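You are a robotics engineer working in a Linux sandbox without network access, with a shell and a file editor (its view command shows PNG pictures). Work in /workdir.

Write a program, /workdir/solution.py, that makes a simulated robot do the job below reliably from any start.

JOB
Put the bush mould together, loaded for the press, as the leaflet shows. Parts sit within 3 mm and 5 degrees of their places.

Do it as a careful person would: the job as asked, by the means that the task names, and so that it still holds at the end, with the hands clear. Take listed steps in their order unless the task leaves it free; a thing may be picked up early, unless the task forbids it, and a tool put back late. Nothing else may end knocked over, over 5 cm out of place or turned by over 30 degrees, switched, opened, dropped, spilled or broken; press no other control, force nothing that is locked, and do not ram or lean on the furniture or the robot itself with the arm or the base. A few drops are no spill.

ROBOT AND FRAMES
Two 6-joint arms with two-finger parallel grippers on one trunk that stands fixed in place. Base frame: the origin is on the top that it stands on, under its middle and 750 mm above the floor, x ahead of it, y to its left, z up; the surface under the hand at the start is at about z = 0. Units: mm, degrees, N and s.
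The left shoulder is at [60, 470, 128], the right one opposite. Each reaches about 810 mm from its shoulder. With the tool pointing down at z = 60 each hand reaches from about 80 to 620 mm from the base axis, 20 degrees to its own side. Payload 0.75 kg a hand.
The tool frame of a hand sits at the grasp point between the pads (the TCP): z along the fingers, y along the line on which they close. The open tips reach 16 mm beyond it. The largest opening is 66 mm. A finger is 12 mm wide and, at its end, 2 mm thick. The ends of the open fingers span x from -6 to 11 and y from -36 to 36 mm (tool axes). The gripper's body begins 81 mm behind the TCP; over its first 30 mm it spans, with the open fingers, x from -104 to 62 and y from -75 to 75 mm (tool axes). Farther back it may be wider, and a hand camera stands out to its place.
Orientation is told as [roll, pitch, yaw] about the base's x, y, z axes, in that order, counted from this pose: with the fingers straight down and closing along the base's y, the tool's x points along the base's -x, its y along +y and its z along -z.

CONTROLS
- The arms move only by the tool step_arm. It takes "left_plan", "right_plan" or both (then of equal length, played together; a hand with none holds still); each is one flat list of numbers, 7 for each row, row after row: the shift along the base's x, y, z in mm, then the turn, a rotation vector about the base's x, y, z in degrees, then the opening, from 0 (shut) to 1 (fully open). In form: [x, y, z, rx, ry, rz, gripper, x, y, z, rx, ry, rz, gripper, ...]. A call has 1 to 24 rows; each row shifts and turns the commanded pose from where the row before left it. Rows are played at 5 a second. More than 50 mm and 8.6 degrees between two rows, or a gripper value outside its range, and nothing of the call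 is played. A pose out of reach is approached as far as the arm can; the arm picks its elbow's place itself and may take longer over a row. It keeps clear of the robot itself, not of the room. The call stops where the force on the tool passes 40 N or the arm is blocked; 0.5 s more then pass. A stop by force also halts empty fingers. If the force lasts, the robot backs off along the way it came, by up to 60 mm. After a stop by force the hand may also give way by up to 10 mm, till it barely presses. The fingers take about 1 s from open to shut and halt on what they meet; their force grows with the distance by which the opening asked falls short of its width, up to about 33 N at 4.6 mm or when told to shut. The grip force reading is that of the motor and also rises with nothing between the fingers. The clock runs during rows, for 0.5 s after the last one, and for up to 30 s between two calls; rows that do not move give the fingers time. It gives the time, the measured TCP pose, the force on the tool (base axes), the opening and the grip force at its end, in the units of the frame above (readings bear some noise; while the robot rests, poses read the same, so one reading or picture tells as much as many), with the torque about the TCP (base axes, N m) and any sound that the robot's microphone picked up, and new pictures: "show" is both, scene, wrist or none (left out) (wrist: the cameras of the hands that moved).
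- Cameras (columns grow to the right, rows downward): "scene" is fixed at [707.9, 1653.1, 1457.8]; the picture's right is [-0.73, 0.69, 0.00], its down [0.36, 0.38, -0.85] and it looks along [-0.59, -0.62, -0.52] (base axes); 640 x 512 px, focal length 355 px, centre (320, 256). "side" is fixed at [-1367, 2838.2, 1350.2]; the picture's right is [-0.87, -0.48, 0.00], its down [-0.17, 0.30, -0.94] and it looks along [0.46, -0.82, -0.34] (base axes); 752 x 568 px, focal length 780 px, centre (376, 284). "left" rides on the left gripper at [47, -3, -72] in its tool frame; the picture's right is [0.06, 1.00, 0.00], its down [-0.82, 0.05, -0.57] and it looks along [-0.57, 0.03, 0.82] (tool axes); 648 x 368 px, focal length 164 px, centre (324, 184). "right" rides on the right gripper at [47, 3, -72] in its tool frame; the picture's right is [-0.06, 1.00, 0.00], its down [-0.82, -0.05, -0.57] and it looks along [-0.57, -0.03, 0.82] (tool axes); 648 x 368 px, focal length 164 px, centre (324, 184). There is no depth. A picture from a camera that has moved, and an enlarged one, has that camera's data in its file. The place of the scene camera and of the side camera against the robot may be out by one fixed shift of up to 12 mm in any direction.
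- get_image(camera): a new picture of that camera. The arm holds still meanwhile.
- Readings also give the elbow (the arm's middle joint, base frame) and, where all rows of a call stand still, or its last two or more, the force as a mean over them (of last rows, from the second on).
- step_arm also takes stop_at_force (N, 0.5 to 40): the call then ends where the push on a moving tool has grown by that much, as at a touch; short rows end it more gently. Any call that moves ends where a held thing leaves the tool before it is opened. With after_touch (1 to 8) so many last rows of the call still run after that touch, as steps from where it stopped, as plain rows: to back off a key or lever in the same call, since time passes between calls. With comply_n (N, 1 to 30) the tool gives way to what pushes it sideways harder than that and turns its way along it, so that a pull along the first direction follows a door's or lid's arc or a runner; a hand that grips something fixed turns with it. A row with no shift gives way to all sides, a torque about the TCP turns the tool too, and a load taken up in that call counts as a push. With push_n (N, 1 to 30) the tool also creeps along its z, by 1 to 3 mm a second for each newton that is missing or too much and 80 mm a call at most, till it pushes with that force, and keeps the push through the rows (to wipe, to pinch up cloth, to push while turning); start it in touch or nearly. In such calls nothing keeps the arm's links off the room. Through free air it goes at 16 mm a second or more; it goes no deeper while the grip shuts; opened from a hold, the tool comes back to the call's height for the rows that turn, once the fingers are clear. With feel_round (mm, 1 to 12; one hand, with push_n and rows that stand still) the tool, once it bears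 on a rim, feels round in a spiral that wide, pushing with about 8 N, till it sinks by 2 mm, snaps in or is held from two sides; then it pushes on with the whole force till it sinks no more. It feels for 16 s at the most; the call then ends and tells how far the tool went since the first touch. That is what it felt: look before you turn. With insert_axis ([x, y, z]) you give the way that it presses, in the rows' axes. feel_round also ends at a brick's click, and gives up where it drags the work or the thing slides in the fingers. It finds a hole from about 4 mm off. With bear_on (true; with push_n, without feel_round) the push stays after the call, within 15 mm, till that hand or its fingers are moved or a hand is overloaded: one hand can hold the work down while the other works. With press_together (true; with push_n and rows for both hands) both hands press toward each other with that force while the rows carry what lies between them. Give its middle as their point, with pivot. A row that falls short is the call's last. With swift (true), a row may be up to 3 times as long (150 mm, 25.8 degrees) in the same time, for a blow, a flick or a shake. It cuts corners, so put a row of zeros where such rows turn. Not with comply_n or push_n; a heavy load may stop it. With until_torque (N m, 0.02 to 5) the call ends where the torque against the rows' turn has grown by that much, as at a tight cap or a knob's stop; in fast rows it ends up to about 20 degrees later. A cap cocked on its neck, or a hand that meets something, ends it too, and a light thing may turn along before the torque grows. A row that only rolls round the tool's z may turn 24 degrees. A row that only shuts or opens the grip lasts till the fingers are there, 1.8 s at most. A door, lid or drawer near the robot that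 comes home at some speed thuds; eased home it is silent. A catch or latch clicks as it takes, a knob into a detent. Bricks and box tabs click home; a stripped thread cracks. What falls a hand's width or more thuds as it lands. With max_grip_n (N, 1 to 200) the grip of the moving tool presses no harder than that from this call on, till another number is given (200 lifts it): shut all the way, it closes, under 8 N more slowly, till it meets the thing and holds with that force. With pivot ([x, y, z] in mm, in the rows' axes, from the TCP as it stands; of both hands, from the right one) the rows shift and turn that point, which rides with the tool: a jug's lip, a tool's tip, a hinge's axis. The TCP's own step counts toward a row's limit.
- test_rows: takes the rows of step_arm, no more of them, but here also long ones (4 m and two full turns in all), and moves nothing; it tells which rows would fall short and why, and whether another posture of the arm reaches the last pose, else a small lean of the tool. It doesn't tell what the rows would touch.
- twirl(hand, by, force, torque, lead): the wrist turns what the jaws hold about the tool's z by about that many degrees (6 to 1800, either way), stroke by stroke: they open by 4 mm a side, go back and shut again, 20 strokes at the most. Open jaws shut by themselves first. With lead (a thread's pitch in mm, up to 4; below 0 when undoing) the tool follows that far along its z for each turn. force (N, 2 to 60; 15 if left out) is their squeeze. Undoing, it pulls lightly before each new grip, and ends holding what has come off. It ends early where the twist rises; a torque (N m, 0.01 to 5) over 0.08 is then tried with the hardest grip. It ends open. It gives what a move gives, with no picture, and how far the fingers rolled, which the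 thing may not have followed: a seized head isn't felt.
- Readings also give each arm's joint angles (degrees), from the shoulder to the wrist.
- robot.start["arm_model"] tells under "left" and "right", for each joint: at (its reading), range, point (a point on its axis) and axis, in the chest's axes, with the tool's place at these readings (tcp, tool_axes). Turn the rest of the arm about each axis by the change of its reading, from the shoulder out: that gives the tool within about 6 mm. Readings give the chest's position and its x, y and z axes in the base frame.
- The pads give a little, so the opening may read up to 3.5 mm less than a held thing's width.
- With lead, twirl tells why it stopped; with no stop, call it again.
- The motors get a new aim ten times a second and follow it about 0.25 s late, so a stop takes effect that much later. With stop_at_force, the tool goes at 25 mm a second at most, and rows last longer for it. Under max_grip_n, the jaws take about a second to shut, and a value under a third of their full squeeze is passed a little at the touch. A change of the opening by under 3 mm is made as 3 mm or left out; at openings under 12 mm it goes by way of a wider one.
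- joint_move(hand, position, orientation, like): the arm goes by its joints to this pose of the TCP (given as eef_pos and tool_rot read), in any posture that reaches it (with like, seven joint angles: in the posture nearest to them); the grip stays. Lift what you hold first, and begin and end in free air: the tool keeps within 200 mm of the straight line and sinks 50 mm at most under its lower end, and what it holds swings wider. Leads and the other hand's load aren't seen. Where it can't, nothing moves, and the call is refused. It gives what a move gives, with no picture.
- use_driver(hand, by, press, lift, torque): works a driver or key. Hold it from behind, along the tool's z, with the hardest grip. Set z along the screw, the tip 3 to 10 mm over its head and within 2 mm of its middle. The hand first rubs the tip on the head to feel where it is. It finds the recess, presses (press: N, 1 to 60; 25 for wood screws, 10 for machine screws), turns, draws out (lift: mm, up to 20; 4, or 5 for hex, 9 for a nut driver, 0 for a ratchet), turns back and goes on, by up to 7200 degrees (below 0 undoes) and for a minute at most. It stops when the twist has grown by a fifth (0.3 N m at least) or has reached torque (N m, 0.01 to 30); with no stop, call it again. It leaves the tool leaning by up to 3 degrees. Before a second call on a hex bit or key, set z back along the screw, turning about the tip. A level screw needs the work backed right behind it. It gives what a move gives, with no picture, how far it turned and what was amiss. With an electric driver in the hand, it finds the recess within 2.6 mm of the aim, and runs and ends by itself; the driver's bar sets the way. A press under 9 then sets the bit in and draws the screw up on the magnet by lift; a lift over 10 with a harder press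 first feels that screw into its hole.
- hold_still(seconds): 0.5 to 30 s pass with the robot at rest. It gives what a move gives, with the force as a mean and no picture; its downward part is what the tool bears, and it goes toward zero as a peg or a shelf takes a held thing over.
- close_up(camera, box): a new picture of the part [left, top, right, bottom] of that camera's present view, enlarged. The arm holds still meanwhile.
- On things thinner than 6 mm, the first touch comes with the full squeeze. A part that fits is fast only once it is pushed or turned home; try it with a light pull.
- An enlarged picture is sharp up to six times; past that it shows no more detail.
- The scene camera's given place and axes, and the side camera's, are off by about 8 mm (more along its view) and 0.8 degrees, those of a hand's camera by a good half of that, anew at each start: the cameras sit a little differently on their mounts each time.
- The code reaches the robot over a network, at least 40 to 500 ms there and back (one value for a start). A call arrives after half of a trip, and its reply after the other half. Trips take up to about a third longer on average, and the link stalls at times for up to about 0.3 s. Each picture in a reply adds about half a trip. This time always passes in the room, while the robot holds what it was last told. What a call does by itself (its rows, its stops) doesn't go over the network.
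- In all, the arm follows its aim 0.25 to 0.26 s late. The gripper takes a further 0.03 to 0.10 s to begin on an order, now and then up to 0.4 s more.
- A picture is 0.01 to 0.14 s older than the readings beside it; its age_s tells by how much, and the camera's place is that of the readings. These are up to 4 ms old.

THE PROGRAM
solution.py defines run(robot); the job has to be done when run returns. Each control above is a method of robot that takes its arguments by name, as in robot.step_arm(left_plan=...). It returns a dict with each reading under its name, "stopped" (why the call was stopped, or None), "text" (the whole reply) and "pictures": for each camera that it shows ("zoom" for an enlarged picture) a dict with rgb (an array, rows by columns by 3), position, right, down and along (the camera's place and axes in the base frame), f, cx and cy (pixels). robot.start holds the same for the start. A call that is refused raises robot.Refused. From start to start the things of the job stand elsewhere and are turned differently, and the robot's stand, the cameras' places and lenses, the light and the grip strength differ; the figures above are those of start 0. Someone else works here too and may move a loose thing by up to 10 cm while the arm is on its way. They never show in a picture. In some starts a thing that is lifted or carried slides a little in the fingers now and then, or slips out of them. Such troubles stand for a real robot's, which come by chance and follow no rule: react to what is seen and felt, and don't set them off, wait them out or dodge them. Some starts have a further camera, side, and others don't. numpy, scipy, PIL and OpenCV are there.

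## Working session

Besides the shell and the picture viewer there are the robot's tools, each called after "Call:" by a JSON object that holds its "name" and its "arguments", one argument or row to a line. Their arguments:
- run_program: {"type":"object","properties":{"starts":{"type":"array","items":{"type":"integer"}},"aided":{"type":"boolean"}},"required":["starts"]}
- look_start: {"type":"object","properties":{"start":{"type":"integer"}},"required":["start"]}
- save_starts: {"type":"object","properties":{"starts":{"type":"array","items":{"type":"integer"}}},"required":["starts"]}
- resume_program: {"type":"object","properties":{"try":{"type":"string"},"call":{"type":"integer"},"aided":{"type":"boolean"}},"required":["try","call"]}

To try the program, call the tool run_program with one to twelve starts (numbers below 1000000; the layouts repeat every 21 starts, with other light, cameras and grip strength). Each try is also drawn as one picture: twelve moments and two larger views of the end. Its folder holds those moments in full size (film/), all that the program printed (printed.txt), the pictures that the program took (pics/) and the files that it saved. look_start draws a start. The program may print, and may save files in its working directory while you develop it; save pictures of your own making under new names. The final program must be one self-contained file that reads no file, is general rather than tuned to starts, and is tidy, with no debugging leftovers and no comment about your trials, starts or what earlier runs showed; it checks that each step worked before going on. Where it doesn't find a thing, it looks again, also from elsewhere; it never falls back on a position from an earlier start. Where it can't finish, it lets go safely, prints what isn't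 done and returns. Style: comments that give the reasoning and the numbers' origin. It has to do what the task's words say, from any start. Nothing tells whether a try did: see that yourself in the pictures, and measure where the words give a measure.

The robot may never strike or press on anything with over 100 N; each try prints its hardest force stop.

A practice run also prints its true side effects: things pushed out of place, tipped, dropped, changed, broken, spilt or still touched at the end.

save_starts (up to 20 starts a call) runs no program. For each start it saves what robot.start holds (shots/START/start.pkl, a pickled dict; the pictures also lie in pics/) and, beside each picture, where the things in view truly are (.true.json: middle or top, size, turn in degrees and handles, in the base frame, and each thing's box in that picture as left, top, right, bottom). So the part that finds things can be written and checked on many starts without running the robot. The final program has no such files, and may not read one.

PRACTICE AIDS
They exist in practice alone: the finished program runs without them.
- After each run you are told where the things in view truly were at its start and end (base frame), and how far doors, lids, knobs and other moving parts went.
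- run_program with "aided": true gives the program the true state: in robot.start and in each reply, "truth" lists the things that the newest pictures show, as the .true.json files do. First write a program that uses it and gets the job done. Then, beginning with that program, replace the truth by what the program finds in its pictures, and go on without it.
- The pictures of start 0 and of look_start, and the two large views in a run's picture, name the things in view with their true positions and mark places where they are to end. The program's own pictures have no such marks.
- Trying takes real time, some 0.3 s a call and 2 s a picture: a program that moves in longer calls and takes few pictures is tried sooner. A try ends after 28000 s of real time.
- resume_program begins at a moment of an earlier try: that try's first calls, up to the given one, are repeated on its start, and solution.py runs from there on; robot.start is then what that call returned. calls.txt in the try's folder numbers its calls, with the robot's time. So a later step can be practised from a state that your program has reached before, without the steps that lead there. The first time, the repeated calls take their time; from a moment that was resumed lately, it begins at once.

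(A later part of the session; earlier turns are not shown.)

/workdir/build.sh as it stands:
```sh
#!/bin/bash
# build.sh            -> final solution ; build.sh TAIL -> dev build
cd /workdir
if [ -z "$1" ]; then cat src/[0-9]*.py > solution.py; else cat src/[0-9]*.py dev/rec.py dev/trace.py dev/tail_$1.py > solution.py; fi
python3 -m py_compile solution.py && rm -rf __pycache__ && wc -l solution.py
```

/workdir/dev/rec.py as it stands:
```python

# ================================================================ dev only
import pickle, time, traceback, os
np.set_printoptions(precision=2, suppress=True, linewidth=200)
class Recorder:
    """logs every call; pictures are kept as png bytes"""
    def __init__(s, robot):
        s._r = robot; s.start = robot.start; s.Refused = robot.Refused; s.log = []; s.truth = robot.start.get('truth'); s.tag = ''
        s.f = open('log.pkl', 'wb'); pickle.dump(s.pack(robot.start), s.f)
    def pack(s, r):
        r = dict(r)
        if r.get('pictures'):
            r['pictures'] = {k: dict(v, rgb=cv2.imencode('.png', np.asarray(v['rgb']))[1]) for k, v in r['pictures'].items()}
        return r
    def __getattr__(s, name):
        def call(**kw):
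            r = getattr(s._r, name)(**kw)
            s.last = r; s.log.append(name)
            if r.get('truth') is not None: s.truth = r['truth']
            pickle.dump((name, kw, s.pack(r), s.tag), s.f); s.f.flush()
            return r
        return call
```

```bash
cd /workdir; grep -n "0\.45" src/*.py; sed -n 1,400p src/50_job.py
```

```text
src/15_parts.py:51:    shape, rise, front = Shape(4.0), unit(np.array([135.0, 0, 265])), (-0.89, 0, 0.45)
src/20_vision.py:121:    for width in np.r_[np.geomspace(max(first, last), last, int(np.log(first / last + 1) / 0.45) + 2), last]:
src/50_job.py:272:        if match.merit() < 0.45:

# ---------------------------------------------------------------- the job

class Place:
    """Where a part goes, in the base's frame. From `entry` mm above it something guides it."""

    def __init__(self, kind, T, entry):
        self.kind, self.T, self.entry = kind, T, entry
        self.yaws = np.arange(24) * 15 * DEG if kind.is_round else (0, np.pi)
        self.fetched = False    # whether a part has been picked up for it
        self.body = None        # the part that was let go here


def leaflet_places():
    """The leaflet's steps 2 to 9. Each begins on the right, where fewer parts can easily be brought."""
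    top = BASE.height / 2
    guide_tops, core_tops = (top - HOLE_DEPTH + pin.height for pin in (GUIDE_PIN, CORE_PIN))
    cavity_top = top + CAVITY_PLATE.height
    pot_top = cavity_top + POT_PLATE.height
    charge_top = pot_top - POT_DEPTH + CHARGE.height
    # The plunger plate's holes begin 12 mm above the plunger's face.
    steps = [(GUIDE_PIN, GUIDE_X, top - HOLE_DEPTH, top), (CORE_PIN, CORE_X, top - HOLE_DEPTH, top),
             (TUBE, CORE_X, top, core_tops), (CAVITY_PLATE, [0], top, guide_tops),
             (SHELL, CORE_X, top, cavity_top), (POT_PLATE, [0], cavity_top, guide_tops),
             (CHARGE, CHARGE_X, pot_top - POT_DEPTH, pot_top), (PLUNGER_PLATE, [0], charge_top, guide_tops - 12)]
    return [Place(kind, flat(x, 0, foot + kind.height / 2), mouth - foot) for kind, xs, foot, mouth in steps for x in xs]


def is_plate(kind):
    return kind.length > 100


def top_plate(bodies):
    return [body for body in bodies if is_plate(body.kind)][-1]


def span(held):
    """How wide a held part is between the fingers."""
    return held.kind.length if abs(held.T[1, 0]) > 0.7 else held.kind.width


def room_to_open(held):
    """An opening that leaves 5 mm on either side of a part."""
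    return min(MAX_OPENING, span(held) + 10)


def upended(T, up):
    """A round part's pose with that end called its top which points along `up`."""
    return T if T[:3, 2] @ up > 0 else T @ pose(np.diag([1.0, -1, -1]))


def grasp(body, yaw, lean):
    """The tool pose that takes a body by its top, and the body's pose in that tool frame."""
    kind, T = body.kind, body.T
    corner = 6 * abs(np.sin(lean))      # a leaning fingertip's corner is that much below its middle
    if tilt_of(T) < 45 * DEG:
        T = upended(T, UP)
        R, depth = T[:3, :3] @ attitude(yaw, lean), kind.bite / 2 - corner
    else:
        R, depth = attitude(np.arctan2(T[1, 2], T[0, 2]) + yaw, lean), min(5, kind.width / 2 - 2 - corner)
        T = upended(T, -R[:, 2] * (1, 1, 0))
    tip = apply(T, (kind.height - kind.bite) / 2 * UP) + R[:, 2] * depth / np.cos(lean)
    tool = pose(R, tip - R @ TIP)
    return tool, Body(kind, inverse(tool) @ T)


class Option:
    """A way to do something, and how easy it is for the arm (see Job.ease)."""

    def __init__(self, ease=-np.inf, **what):
        self.ease = ease
        self.__dict__.update(what)

    def __bool__(self):
        return bool(self.ease > -np.inf)


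def easiest(options):
    return max(options, key=lambda option: option.ease, default=Option())


HOVER = 16.0        # a held part's height over its entry while the camera looks
EASY_ENOUGH = 20.0  # of 21.3: no need to look for a better way


class Job(Bench):
    def __init__(self, robot):
        super().__init__(robot)
        self.to_do = leaflet_places()
        self.tried = []     # grasps for the present place: one that has failed is second choice

    # -- planning

    def ease(self, arm, tool, opening, rise, bodies, held=None):
        """Points for working at a pose and `rise` mm above it: up to 12 for clearance, 4.5 for
        slack in the joints and 4.8 for a bent elbow, which places the tool more precisely."""
        q = arm.solve(tool)
        high = None if q is None else arm.solve(shifted(tool, rise * UP), q)
        if high is None:
            return -np.inf
        hand = hand_solids(tool, opening, held)
        bottom = lowest(hand)
        # What is lower than the fingertips can't be met on the way down.
        obstacles = Obstacles([solid for solid in solids_of(bodies) if highest([solid]) > bottom - 0.5])
        clear = min(obstacles.clearance(hand), lowest(hand[2:]))
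        if clear < 2.5:
            return -np.inf
        return (min(clear, 12) + 0.3 * min(arm.slack(q), arm.slack(high), 15)
                + 0.12 * min(min(q[2], high[2]) / DEG - 20, 40) - (0.02 * abs(q[3]) + 0.004 * abs(q[5])) / DEG)

    def plan_seat(self, arm, held, place):
        """How to turn a held part for its place."""
        if span(held) > held.kind.width + 1:    # by its ends a charge is only taken out of a tight spot
            return Option()
        target = self.base @ place.T
        rim = highest(solids_of([top_plate(self.built())]))
        # What the part goes over ends up between the fingers with it.
        bodies = [body for body in self.bodies() if is_plate(body.kind) or norm((body.T - target)[:2, 3]) > 5]
        options = []
        for yaw in place.yaws:
            seat = place.T @ flat(0, 0, 0, yaw)
            tool = self.base @ seat @ inverse(held.T)
            # It is let go that much above its place, so that the fingertips stay above the rim.
            height = max(0.0, rim + 0.8 - lowest(finger_solids(tool, room_to_open(held))))
            if height < place.entry - 2 or held.kind is CHARGE:
                rise = place.entry + HOVER + 8 - height
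                ease = self.ease(arm, shifted(tool, height * UP), room_to_open(held), rise, bodies)
                options.append(Option(ease, seat=seat, height=height))
        return easiest(options)

    def plan_spot(self, arm, held, spot):
        """How to stand a held part on a free spot, or else to lay it there with room to turn it up."""
        kind, bodies, options = held.kind, self.bodies(), []
        x, _, z = FINGERS_DOWN @ held.T[:3, 2]
        lying = pose(attitude(0, wrap(np.arctan2(-z, x), np.pi)) @ held.T[:3, :3], kind.width / 2 * UP)
        obstacles = Obstacles(solids_of(bodies))
        for rest, yaw in itertools.product([kind.rest] + [lying] * kind.is_round, np.arange(12) * 30 * DEG):
            body = Body(kind, flat(*spot, 0, yaw) @ rest)
            if obstacles.clearance(solids_of([body])) > 20:
                tools = [body.T @ inverse(held.T)] + [grasp(body, 0, 45 * DEG)[0]] * (rest is lying)
                ease = min(self.ease(arm, tool, room_to_open(held), 50, bodies) for tool in tools)
                options.append(Option(ease - 3 * (rest is lying), T=body.T))
        return easiest(options)

    def free_spots(self, kind):
        """Places with room round them, those first that are within easy reach of both arms."""
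        obstacles = Obstacles(solids_of(self.bodies()))
        disc = post((0, 1, kind.width / 2 + 10), (0, 60, kind.width / 2 + 25))
        spots = [(x, y) for x in range(130, 440, 25) for y in range(-400, 301, 25)
                 if obstacles.clearance([(disc, flat(x, y))]) > 15]
        return sorted(spots, key=lambda spot: abs(spot[1]) + 0.5 * abs(spot[0] - 170))

    def plan_pick(self, body, onward):
        """The arm and grasp for a body; `onward(arm, held)` plans what follows with it."""
        kind, options = body.kind, []
        others = [other for other in self.bodies() if other is not body]
        upright = tilt_of(body.T) < 45 * DEG
        yaws = np.arange(0, 360, 15 if upright and kind.is_round else 90 if kind is CHARGE else 180) * DEG
        # A lying part has to turn by a right angle: half of it before the grasp, half after.
        for lean in (0, 10, 20, -12, 30, -24, -34, 40, -44, 50) if upright else (45, -45, 40, -40, 50, 25, -25, 0):
            for arm in self.arms:
                picks = []
                for yaw in yaws:
                    tool, held = grasp(body, yaw, lean * DEG)
                    ease = self.ease(arm, tool, room_to_open(held), kind.bite + 45, others)
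                    ease -= 5 * sum(norm(gap(tool, T) / np.r_[[25 * DEG] * 3, 10, 10, 10]) < 1 for T in self.tried)
                    picks.append(Option(ease, arm=arm, body=body, yaw=yaw, lean=lean * DEG, held=held))
                for pick in [easiest(picks)] if upright and kind.is_round else picks:
                    if pick:
                        pick.then = onward(arm, pick.held)
                        pick.ease = (pick.ease + pick.then.ease - 0.1 * abs(lean)) / 2
                        options.append(pick)
            if easiest(options).ease > EASY_ENOUGH - 0.1 * abs(lean) - 1:
                break
        return easiest(options)

    def plan(self, place):
        """The part to fetch for a place: straight there, or else by way of a free spot."""
        def seat(arm, held):
            return self.plan_seat(arm, held, place)

        parts = [body for body in self.loose if body.kind is place.kind]
        if not parts:
            raise Surprise("no %s is in sight" % place.kind.name)
        # One that has missed its place would be in the way of the next.
        parts = [body for body in parts if (np.abs(apply(inverse(self.base), body.T[:3, 3])[:2])
                                            < (BASE.length / 2, BASE.width / 2)).all()] or parts
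        direct = easiest(self.plan_pick(body, seat) for body in parts)
        if direct.ease > 12:
            return direct
        for spot in self.free_spots(place.kind)[:12:2]:
            relay = easiest(self.plan_pick(body, lambda arm, held: self.plan_spot(arm, held, spot)) for body in parts)
            if relay.ease > direct.ease and self.plan_pick(Body(place.kind, relay.then.T), seat).ease > max(direct.ease, 12):
                return relay
        if not direct:
            raise Surprise("neither arm can bring the %s to its place" % place.kind.name)
        return direct

    # -- picking

    def look_at(self, arm, body):
        """Measure a loose part from close by. It may have been moved since the survey."""
        kind, others = body.kind, [other for other in self.bodies() if other is not body]
        view = arm.picture(apply(body.T, body.shape.corners()), 18)
        spread = np.r_[0.7 * DEG, 0.7 * DEG, 10 * DEG, 10, 10, 2.5]
        starts = [shifted(body.T, (x, y, 0)) for x, y in ((0, 0), (4, 0), (-4, 0), (0, 4), (0, -4))]
        match = best(fit(body.shape, T, [view], spread, 2.5, 0.3, others, body.T) for T in starts)
        # From straight above a part may glare white; then only a very good fit counts.
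        if match.merit() < (FOUND if has_colour(kind, match.T, [view], others) else 0.68):
            self.misses.append(body)
            raise Surprise("the %s isn't where it was" % kind.name)
        body.T = match.T

    def pick(self, plan):
        arm, body, kind = plan.arm, plan.body, plan.body.kind
        self.tried.append(grasp(body, plan.yaw, plan.lean)[0])
        arm.grip = room_to_open(plan.held)
        self.travel(arm, shifted(self.tried[-1], (kind.bite + 25) * UP))
        self.look_at(arm, body)
        tool = grasp(body, plan.yaw, plan.lean)[0]
        over = highest(solids_of([body])) + 3 - lowest(finger_solids(tool, 0))
        arm.approach(shifted(tool, over * UP), [TIP], 1.5)
        arm.slide(shifted(tool, 2.5 * UP), free=False)
        for limit in (14, 9, 8, 8):     # the joints' friction alone may leave the first move 10 mm short
            miss = apply(arm.tool(), TIP) - apply(tool, TIP)
            if norm(miss) > limit:
                raise Surprise("the fingers met something on their way down to the %s" % kind.name)
            if abs(miss @ tool[:3, 1]) < 0.8 and norm(miss[:2]) < 1.5 and miss[2] < 1.2:
                break
            arm.step(tool, [TIP])
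        arm.set_grip(0, rest=2, max_grip_n=15 if kind is CHARGE else 200)
        self.loose.remove(body)
        # The pads centre the part between them.
        T = inverse(arm.tool()) @ (upended(body.T, -tool[:3, 2]) if kind.is_round else body.T)
        arm.held = Body(kind, shifted(T, -apply(T, (kind.height - kind.bite) / 2 * UP) * (0, 1, 0)))
        self.check_hold(arm)

    def check_hold(self, arm):
        """The opening reads up to 3.5 mm less than a held thing's width."""
        held = arm.held
        if not -5.5 < arm.opening - span(held) < 2:
            arm.held, arm.grip = None, min(MAX_OPENING, max(arm.opening + 6, room_to_open(held)))
            raise Surprise("the fingers stand %.1f mm apart, so they don't hold the %s" % (arm.opening, held.kind.name))

    def look_in_hand(self, arm, view):
        """Measure how the held part sits. The pads leave it free to slide and turn along them.

        Unless it has slipped, it is within a degree and a millimetre of where it was taken. Steel
        over steel shows faintly, so a pose far from there has to fit clearly better.
        """
        held, axes = arm.held, np.kron(np.eye(2), view.tool[:3, :3])
        T = view.tool @ held.T
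        firm, loose = (axes @ np.diag(np.r_[np.array(turns) * DEG, shifts] ** 2) @ axes.T for turns, shifts in
                       (((0.7, 0.7, 0.7), (1, 0.5, 1.5)), ((1.5, 8, 1.5), (5, 0.8, 5))))
        match = fit(held.kind.gripped, T, [view], firm, 1, 0.2)
        starts = [T] if match.merit() > 0.68 else [
            nudge(T, np.r_[angle * DEG * view.tool[:3, 1], 0, 0, -drop])
            for drop in (0, 3, 6, 9, 13) for angle in (0, 7, -7, 15, -15)]
        slipped = best(fit(held.kind.gripped, start, [view], loose, 2.5, 0.2) for start in starts)
        if slipped.merit() > match.merit() + 0.05:
            match = slipped
        if match.merit() < 0.35:
            raise Trouble("the %s doesn't show between the fingers as it should" % held.kind.name)
        held.T = inverse(view.tool) @ match.T

    # -- placing

    def look_at_mould(self, view, members, part):
        """The base's pose as a picture of the mould's `members` has it; `part` goes on them."""
        mould, spread = Assembly(members), np.r_[0.3 * DEG, 0.3 * DEG, 2 * DEG, 5, 5, 1.5]
        match = best(fit(mould, self.base, [view], spread, reach, 0.4, [part]) for reach in (1.5, 4))
        if match.merit() < 0.45:
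            raise Surprise("the mould isn't where it was")
        base = match.T
        if norm((base - self.base)[:2, 3]) > 4:
            self.base = level(base)
        if is_plate(part.kind):
            return base
        # The plate that takes a small part has a play of its own on the guide pins.
        plate = top_plate(members)
        others = [part] + [Body(body.kind, base @ body.T) for body in members if body is not plate]
        spread = np.r_[[0.3 * DEG] * 3, 0.8, 0.8, 0.5]
        base = fit(plate.shape, base @ plate.T, [view], spread, 1.2, 0.2, others).T @ inverse(plate.T)
        if part.kind is CHARGE:
            # For the pot plate that is up to 2 mm lengthwise; a charge has room to make up half of it.
            along = base[:3, 0]
            return shifted(base, np.clip((self.base - base)[:3, 3] @ along / 2, -1.2, 1.2) * along)
        return base

    def hover(self, arm, place, plan):
        """A pose near a place from which the camera sees both the held part and the mould."""
        kind, (along, across) = place.kind, self.base[:3, :2].T
        tool = shifted(self.base @ plan.seat @ inverse(arm.held.T), (place.entry + HOVER) * UP)
        if kind is CHARGE:
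            # Only an end of the pot tells where it lies lengthwise: the one on the camera's side.
            return shifted(tool, (22 * np.sign(tool[:3, 0] @ along) - place.T[0, 3]) * along)
        if is_plate(kind):
            # A plate would hide the mould, so it hovers beside it, rather far than near.
            bodies = self.bodies()
            sides = [(abs(side), shifted(tool, side * across + 0.3 * abs(side) * UP)) for side in (130, -130, 95, -95)]
            return max(sides, key=lambda side: side[0] / 7 + self.ease(arm, side[1], arm.opening, 10, bodies, arm.held))[1]
        return tool

    def aim(self, arm, place):
        """Hover over a place and see the held part and the mould in one picture, so that what
        the arm is off by drops out. Returns the plan and the base's pose as seen."""
        kind = place.kind
        for _ in range(3):
            plan = self.plan_seat(arm, arm.held, place)
            if not plan:
                raise Trouble("the %s can't reach its place as it sits in the hand" % kind.name)
            self.travel(arm, self.hover(arm, place, plan))
            self.check_hold(arm)
            before, part = arm.held.T, arm.tool() @ arm.held.T
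            below = pose(self.base[:3, :3], part[:3, 3] - (place.entry + HOVER) * UP)
            points = np.vstack([apply(below, cuboid((-45, 45), (-30, 30), (0, 12)).corners),
                                apply(part, kind.shape.corners())])
            view = arm.picture(None if is_plate(kind) else points, 4)
            self.look_in_hand(arm, view)
            base = self.look_at_mould(view, self.mould, Body(kind, view.tool @ arm.held.T))
            if norm(gap(arm.held.T, before)[:3]) < 6 * DEG:
                return plan, base
        raise Trouble("the %s keeps turning in the fingers" % kind.name)

    def enter(self, arm, mouth, leading, within):
        """Start the held part into its place; tells whether it went in.

        With the tool at `mouth`, the part's `leading` points are level with what guides it. Each
        step strays by about 0.6 mm, so the part is only pushed while it is `within` so many mm of
        its line, and else moved across. A chamfer may need 10 N to draw it in.
        """
        arm.approach(shifted(mouth, 2.5 * UP), leading, within)
        self.check_hold(arm)
        push = 0
        for _ in range(14):
            height = arm.tool()[2, 3] - mouth[2, 3]
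            if height < -3.5 or push > 12:
                break
            if height > -1.5 and arm.off_line(mouth, leading) > within + 0.3:
                arm.step(shifted(mouth, min(height + 0.3, 2) * UP), leading, free=False)
            else:
                arm.step(shifted(mouth, (min(height, 0) - 2.5) * UP), leading, False, push)
                push += 4 * (arm.tool()[2, 3] - mouth[2, 3] > min(height, 0) - 1)
        return height < -3.5

    def lower(self, arm, goal, is_well=lambda: True):
        """Straight down to `goal`, while all is well; tells whether the tool got there, give or take 3 mm.

        The line lies halfway between where the part was seen to go and where it has been led.
        The soft joints push with about 1.5 N for each mm that the command lies beyond what the
        part meets, so 10 mm at a time stays gentle.
        """
        goal, push = shifted(goal, (arm.tool() - goal)[:3, 3] * (0.5, 0.5, 0)), 0
        height = arm.tool()[2, 3] - goal[2, 3]
        while push <= 8 and height > 1.5 and is_well():
            arm.slide(shifted(goal, max(0, height - 10) * UP), 11, False, push)
            before, height = height, arm.tool()[2, 3] - goal[2, 3]
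            push = 0 if height < before - 1.5 else push + 4
        return height < 3

    def thread(self, arm, place, seat):
        """Lower a plate along the guide pins to `seat`; tells whether it got there.

        Where one hole catches, the plate turns between the pads, and from 3.3 degrees on (1.4 mm
        of play in 24) it wedges. So it is seen before each step, and at 2 degrees its lower end
        is raised again.
        """
        def ends():
            self.check_hold(arm)
            self.look_in_hand(arm, arm.picture())
            return apply(arm.tool() @ arm.held.T, [(x, 0, 0) for x in GUIDE_X])[:, 2] - seat[2, 3]

        for _ in range(4):
            if self.lower(arm, seat @ inverse(arm.held.T), lambda: np.ptp(ends()) < 2 * DEG * np.ptp(GUIDE_X)):
                return True
            height = ends().max()
            arm.slide(shifted(seat @ inverse(arm.held.T), height * UP), 4, False)
            # It may have caught on a pin's very top, or have left the hand at too steep a lean.
            if height > place.entry - 3 or not self.plan_seat(arm, arm.held, place):
                break
        return False

    def let_go(self, arm, in_pot=False):
        """A charge hangs free over the pot, whose walls leave the fingers 1 mm a side to open."""
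        held, arm.held = arm.held, None
        if not in_pot:
            arm.relax()
        arm.set_grip(span(held) + 2.2 if in_pot else room_to_open(held), rest=2)
        arm.slide(shifted(arm.tool(), (held.kind.bite + 14) * UP), free=False)

    def insert(self, arm, place):
        """Put the held part in its place."""
        kind = place.kind
        for _ in range(5):
            plan, base = self.aim(arm, place)
            seated = base @ plan.seat @ inverse(arm.held.T)
            mouth, release = (shifted(seated, height * UP) for height in (place.entry, plan.height))
            if is_plate(kind):
                arm.slide(shifted(mouth, (HOVER + 6) * UP), 16)
            ends = GUIDE_X if is_plate(kind) else (0,) if kind.is_round else (15, -15)
```

```bash
cd /workdir; sed -n 400,700p src/50_job.py; cat src/90_run.py
```

```text
            ends = GUIDE_X if is_plate(kind) else (0,) if kind.is_round else (15, -15)
            leading = apply(arm.held.T, [(x, 0, -kind.height / 2) for x in ends])
            if kind is CHARGE:
                # The pot leaves it 4 mm of play and the fingers no room: it falls the last 11 mm.
                arm.approach(shifted(release, 2.5 * UP), leading, 0.95)
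                is_in = -2 < (arm.tool() - release)[2, 3] < 4.5 and arm.off_line(release, leading) < 1.3
            elif is_plate(kind):
                is_in = self.enter(arm, mouth, leading, 0.9) and self.thread(arm, place, release @ arm.held.T)
            else:
                is_in = self.enter(arm, mouth, leading, 0.6) and self.lower(arm, release)
            self.check_hold(arm)
            if is_in:
                self.put(place, plan.seat)
                return self.let_go(arm, kind is CHARGE)
            print("The %s came to rest %.0f mm above its place; aiming again." % (kind.name, (arm.tool() - seated)[2, 3]))
            arm.relax()
            arm.slide(shifted(arm.tool(), ((mouth - arm.tool())[2, 3] + HOVER + 6) * UP), 6, False)
        raise Surprise("the %s doesn't go in" % kind.name)

    def viewpoints(self, point, slant, both_ends=False):
        """Poses from which a hand's camera looks down on a point, `slant` off the vertical and
        from 200 mm; the easiest first, and the arm that is there. `both_ends` of the mould show
        only from straight beside it."""
        # Only so far ahead of the tool's axis is there neither the picture's rim nor a finger.
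        options, ahead = [], np.clip(slant, 8 * DEG, 20 * DEG)
        for arm, yaw in itertools.product(self.arms, (90, -90, 55, -55, 125, -125)):
            R = attitude(yaw_of(self.base) + yaw * DEG, slant - ahead)
            tool = pose(R, point - R @ (arm.mount[:3, 3] + 200 * np.array([-np.sin(ahead), 0, np.cos(ahead)])))
            ease = self.ease(arm, tool, MAX_OPENING, 30, self.bodies()) + 10 * (arm is self.active)
            options.append(Option(ease + 30 * (both_ends and abs(yaw) == 90), arm=arm, tool=tool))
        if not any(options):
            raise Surprise("neither camera gets a view of the mould")
        return sorted(filter(None, options), key=lambda option: -option.ease)

    def measure(self, arm, place):
        """How the part that was put in last sits, in the base's frame.

        The edges of a part that is home lie close to those of its seat and can draw a fit away,
        so a raised pose has to fit clearly better: all the more in the pot, whose walls are dark.
        """
        kind, seat, members = place.kind, place.body.T, self.mould[:-1]
        half = np.array([max(50, kind.length / 2), 35, kind.height / 2])
        points = apply(self.base @ place.T, cuboid(*zip(-half, half)).corners)
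        view = arm.picture(np.vstack([points, apply(self.base, BASE.shape.corners())]) if is_plate(kind) else points, 6)
        base = self.look_at_mould(view, members, Body(kind, self.base @ seat))
        if is_plate(kind):
            # Pins and plates can lean together, so only the base itself tells where the place is.
            spread = np.r_[0.3 * DEG, 0.3 * DEG, DEG, 5, 5, 1]
            base = fit(BASE.shape, base, [view], spread, 2, 0.25, self.built(base)[1:], level(base)).T
        others, play = self.built(base)[:-1], 0.6 if kind.is_round else 2.5
        spread = np.r_[0.4 * DEG, 0.4 * DEG, play * DEG, play, play, 0.5]
        home = best(fit(kind.shape, base @ flat(x, 0) @ seat, [view], spread, 1.5, 0.25, others)
                    for x in ((0, 2.5, -2.5) if is_plate(kind) else (0,)))
        spread = np.r_[4 * DEG, 4 * DEG, 2 * play * DEG, 2 * play, 2 * play, 8]
        raised = best(fit(kind.shape, shifted(base @ seat, height * UP), [view], spread, 2.0, 0.25, others)
                      for height in np.arange(2, place.entry + 3, 4.0))
        match = raised if raised.merit() > home.merit() + (0.17 if kind is CHARGE else 0.05) else home
        match.T = inverse(base) @ match.T
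        return match

    def measure_charges(self):
        """Where each charge in the pot lies, and the shift that would take it to its place.

        From one side the pot's dark walls can pass for a charge's edge, so it is seen from two.
        """
        members = [body for body in self.mould if body.kind is not CHARGE]
        base, views = self.base, []
        seats = [base @ body.T for body in self.mould if body.kind is CHARGE]
        pot = apply(base @ top_plate(members).T, cuboid((-65, 65), (-28, 28), (0, 10)).corners)
        for slant in (8, -8):
            option = self.viewpoints(pot.mean(0), slant * DEG)[0]
            self.travel(option.arm, option.tool)
            views.append(option.arm.picture(pot, 6))
            views[-1].align(self.look_at_mould(views[-1], members, Body(CHARGE, seats[-1])), base)
        others = [Body(body.kind, base @ body.T) for body in members]
        spread = np.r_[0.4 * DEG, 0.4 * DEG, 4 * DEG, 2.5, 2.5, 0.5]
        # The pot leaves a charge 5 mm of play lengthwise and 4 mm across.
        starts = [flat(x, y) for x in (-5, -2.5, 0, 2.5, 5) for y in (-3, 0, 3)]
        found = [best(fit(CHARGE.shape, seat @ start, views, spread, 1.5, 0.25, others) for start in starts).T
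                 for seat in seats]
        if any(abs(wrap(yaw_of(T) - yaw_of(seat))) > 5 * DEG for T, seat in zip(found, seats)):
            print("A rubber charge lies more than 5 degrees askew in the pot.")
        return [(T, (seat - T)[:3, 3] * (1, 1, 0)) for T, seat in zip(found, seats)]

    def drag(self, T, shift):
        """Shift a charge that lies at T in the pot, with the shut fingertips pressed on its top."""
        top, options = apply(T, CHARGE.height / 2 * UP), []
        for arm, yaw in itertools.product(self.arms, yaw_of(T) + np.arange(4) * 90 * DEG):
            tool = pose(attitude(yaw, 0), top - attitude(yaw, 0) @ TIP)
            options.append(Option(self.ease(arm, shifted(tool, 2 * UP), 0, 50, self.bodies()), arm=arm, tool=tool))
        if not any(options):
            return
        arm, tool = easiest(options).arm, easiest(options).tool
        arm.grip = 0
        self.travel(arm, shifted(tool, 30 * UP))
        arm.approach(shifted(tool, 4 * UP), [TIP], 1.5)
        arm.step(shifted(tool, -2 * UP), [TIP], False, 2)
        arm.haul(shift, 2.5)
        arm.slide(shifted(arm.tool(), 25 * UP), free=False)

    def centre_charges(self):
        """Letting go of one charge can shift the other, so each time all are measured. They are
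        brought to within 2 of the 3 mm allowed, since the plunger plate may still shift the pot."""
        for drags_left in reversed(range(12)):
            T, shift = max(self.measure_charges(), key=lambda found: norm(found[1]))
            if norm(shift) < 2:
                return
            if drags_left:
                self.drag(T, shift)
        print("A rubber charge still lies %.1f mm off its place." % norm(shift))

    def shove(self, plate, shift):
        """Push a plate by `shift` along its length, with the shut fingertips against its end.

        The fingers lean by more than their edge slopes, so that only the tip's corner touches,
        5.5 mm from its middle. The command leads by a mm more at a time, as in `Arm.haul`.
        """
        ahead, options = unit(shift), []
        tip = apply(plate.T, (plate.kind.height / 2 - 6) * UP) - (plate.kind.length / 2 + 5.5) * ahead
        for arm, (yaw, lean) in itertools.product(self.arms, ((0, 22), (180, -15))):
            R = attitude(np.arctan2(ahead[1], ahead[0]) + yaw * DEG, lean * DEG)
            tool = pose(R, tip - R @ TIP)
            ease = self.ease(arm, shifted(tool, -16 * ahead), MAX_OPENING, 50, self.bodies())
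            options.append(Option(ease, arm=arm, tool=tool))
        if not any(options):
            return
        arm, tool = easiest(options).arm, easiest(options).tool
        arm.grip = 0
        self.travel(arm, shifted(tool, 4 * UP - 20 * ahead))
        for distance in (12, 7, 3):
            arm.slide(shifted(tool, -distance * ahead))
        for lead in range(12):
            arm.step(shifted(tool, shift + lead * ahead), [TIP], free=False)
            if (tip + shift - apply(arm.tool(), TIP)) @ ahead < 0.5:
                break
        arm.slide(shifted(tool, -16 * ahead), free=False)
        arm.grip = MAX_OPENING

    def put(self, place, T):
        place.body = Body(place.kind, T)
        self.mould.append(place.body)

    def verify(self, place, shoves_left=4):
        """A part has to sit within 3 mm and 5 degrees; else, seen so thrice, it counts as loose again."""
        kind = place.kind
        # From aslant heights show as well as shifts; but then the pot's walls mirror a charge.
        slant = 8 if kind is CHARGE else 35 if is_plate(kind) else 45
        for option in self.viewpoints((self.base @ place.T)[:3, 3], slant * DEG, is_plate(kind))[:3]:
            self.travel(option.arm, option.tool)
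            match = self.measure(option.arm, place)
            off = gap(match.T, place.body.T)
            if match.merit() < 0.35:
                continue
            if kind is CHARGE and abs(off[5]) < 2:      # on the pot's floor no fingers get round it again
                return self.centre_charges()
            # The guide pins can lean by 3 degrees, which takes the top plate about 3 mm along. So the
            # plates are centred; the plunger only so far as it must be, since it drags the charges.
            excess = abs(off[3]) - 1.2 * (kind is PLUNGER_PLATE)
            if is_plate(kind) and abs(off[5]) < 2 and excess > 1.2 and shoves_left:
                self.shove(Body(kind, self.base @ match.T), -np.sign(off[3]) * excess * self.base[:3, 0])
                return self.verify(place, shoves_left - 1)
            # A small part is measured against the plate it sits in, which leaves less for its own share.
            if norm(off[3:]) < (3 if is_plate(kind) else 2.5) and norm(off[:2] if kind.is_round else off[:3]) < 4 * DEG:
                return
        self.mould.remove(place.body)
        place.body = None
        if match.merit() < 0.35:
            raise Surprise("the %s doesn't show in its place" % kind.name)
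        self.loose.append(Body(kind, self.base @ match.T))
        raise Trouble("the %s sits %.1f mm and %.1f degrees off its place" % (kind.name, norm(off[3:]), norm(off[:3]) / DEG))

    def stand(self, arm, plan):
        """Stand the held part on the top, as `plan_spot` planned it."""
        kind = arm.held.kind
        self.travel(arm, shifted(plan.T @ inverse(arm.held.T), 30 * UP))
        self.check_hold(arm)
        self.look_in_hand(arm, arm.picture(apply(arm.tool() @ arm.held.T, kind.shape.corners()), 15))
        tool = plan.T @ inverse(arm.held.T)
        arm.approach(shifted(tool, 3 * UP), [TIP], 3)
        arm.step(shifted(tool, -1.5 * UP), [TIP], free=False)
        self.loose.append(Body(kind, shifted(plan.T, (arm.tool() - tool)[:3, 3] * (1, 1, 0))))
        self.let_go(arm)

    def empty_hand(self, arm):
        """Stand what a hand holds on a free spot, or else lay it down there as it hangs."""
        self.check_hold(arm)
        spots = sorted(self.free_spots(arm.held.kind), key=lambda spot: norm(spot - arm.tool()[:2, 3]))
        for spot in spots[:30:3]:
            plan = self.plan_spot(arm, arm.held, spot)
            if plan.ease > 12:
                return self.stand(arm, plan)
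        for spot in spots:
            tool = pose(arm.tool()[:3, :3], (*spot, 0))
            tool = shifted(tool, -lowest(hand_solids(tool, arm.opening, arm.held)) * UP)
            if self.ease(arm, tool, room_to_open(arm.held), 50, self.bodies()) > 0:
                self.travel(arm, shifted(tool, 30 * UP))
                self.lower(arm, tool)
                self.forget()
                return self.let_go(arm)
        raise Trouble("there is no spot to put down the %s" % arm.held.kind.name)

    # -- the whole

    def bring(self, place):
        for _ in range(3):
            plan = self.plan(place)
            self.pick(plan)
            place.fetched = True
            if hasattr(plan.then, "seat"):
                return self.insert(plan.arm, place)
            self.stand(plan.arm, plan.then)
        raise Trouble("the %s doesn't get any nearer to its place" % place.kind.name)

    def fill(self, place):
        """One try at a place, from wherever the last one ended."""
        for arm in self.arms:
            if arm.held:
                self.empty_hand(arm)
        if not (self.stock_known and (place.body or any(body.kind is place.kind for body in self.loose))):
            self.take_stock([later for later in self.to_do if not later.body])
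            # Whether a part that has dropped into its place sits well, `verify` will tell.
            for body in self.loose[:]:
                if body.kind is place.kind and not place.body and norm((body.T - self.base @ place.T)[:3, 3]) < 8:
                    self.loose.remove(body)
                    self.misses.append(body)
                    self.put(place, place.T)
        if not place.body:
            self.bring(place)
        self.verify(place)

    def assemble(self):
        self.calibrate()
        while self.to_do:
            self.persist(self.fill, 14, self.to_do[0])
            self.to_do, self.tried = self.to_do[1:], []

    def persist(self, action, tries, *arguments):
        for left in reversed(range(tries)):
            try:
                return action(*arguments)
            except (Trouble, self.robot.Refused) as trouble:
                if not left:
                    raise Trouble(trouble)
                print("Trying again: %s." % trouble)
                if isinstance(trouble, Surprise):
                    self.forget()

    def withdraw(self, arm):
        if arm.held:
            self.empty_hand(arm)
        self.park(arm)


def run(robot):
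    job = Job(robot)
    try:
        job.assemble()
        print("The mould is together and loaded.")
    except Trouble as trouble:
        print("Stopping, as %s. Not in the mould: %s." % (trouble, ", ".join(place.kind.name for place in job.to_do)))
    for arm in job.arms:
        try:
            job.persist(job.withdraw, 3, arm)
        except Trouble as trouble:
            print("The %s hand isn't clear: %s." % (arm.name, trouble))
```

```bash
cd /workdir; ./build.sh; cp solution.py dev/final_060.py; cp -r src dev/src_060; wc -l solution.py; python3 -m pyflakes solution.py 2>&1 | head; grep -n -i -E "trace|debug|pickle|open\(|truth|start [0-9]|run [0-9]" solution.py | head; awk 'length>130' solution.py | wc -l; sed -n 1,60p solution.py
```

```text
1962 solution.py
1962 solution.py
python3.13: No module named pyflakes
1340:def room_to_open(held):
1422:            height = max(0.0, rim + 0.8 - lowest(finger_solids(tool, room_to_open(held))))
1425:                ease = self.ease(arm, shifted(tool, height * UP), room_to_open(held), rise, bodies)
1439:                ease = min(self.ease(arm, tool, room_to_open(held), 50, bodies) for tool in tools)
1463:                    ease = self.ease(arm, tool, room_to_open(held), kind.bite + 45, others)
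1515:        arm.grip = room_to_open(plan.held)
1540:            arm.held, arm.grip = None, min(MAX_OPENING, max(arm.opening + 6, room_to_open(held)))
1686:        arm.set_grip(span(held) + 2.2 if in_pot else room_to_open(held), rest=2)
1892:            if self.ease(arm, tool, room_to_open(arm.held), 50, self.bodies()) > 0:
0
"""Put the bush mould together as its leaflet shows.

The parts have under a millimetre of play, while the arms' readings are off by several. So the
hands' cameras first calibrate the arms on the mould base, then survey the bench. Each part is
measured before it is gripped, seen in one picture with the mould before it goes in, lowered
gently, and measured again where it sits. Whatever fails is tried again from what is then seen.
"""
import itertools

import cv2
import numpy as np
from scipy.fft import fft2, ifft2
from scipy.optimize import least_squares, lsq_linear
from scipy.spatial import ConvexHull
from scipy.spatial.transform import Rotation

# ---------------------------------------------------------------- poses (4 x 4, mm, radians)

DEG = np.pi / 180
UP = np.array([0.0, 0.0, 1.0])
FINGERS_DOWN = np.diag([-1.0, 1.0, -1.0])


class Trouble(Exception):
    """A step didn't work; the message says what was seen or felt."""


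class Surprise(Trouble):
    """Things don't stand as they were last seen, so the bench has to be looked over again."""


def turn(vector):
    return cv2.Rodrigues(np.array(vector, float))[0]


def pose(R=np.eye(3), p=(0, 0, 0)):
    T = np.eye(4)
    T[:3, :3], T[:3, 3] = R, p
    return T


def flat(x, y, z=0.0, yaw=0.0):
    return pose(turn(yaw * UP), (x, y, z))


def inverse(T):
    return pose(T[:3, :3].T, -T[:3, :3].T @ T[:3, 3])


def apply(T, points):
    return np.asarray(points, float) @ T[:3, :3].T + T[:3, 3]


def nudge(T, x):
    """T turned about its own origin by x[:3] and shifted by x[3:], both in the outer axes."""
    return pose(turn(x[:3]) @ T[:3, :3], T[:3, 3] + x[3:])


def shifted(T, shift):
    return pose(T[:3, :3], T[:3, 3] + shift)
```

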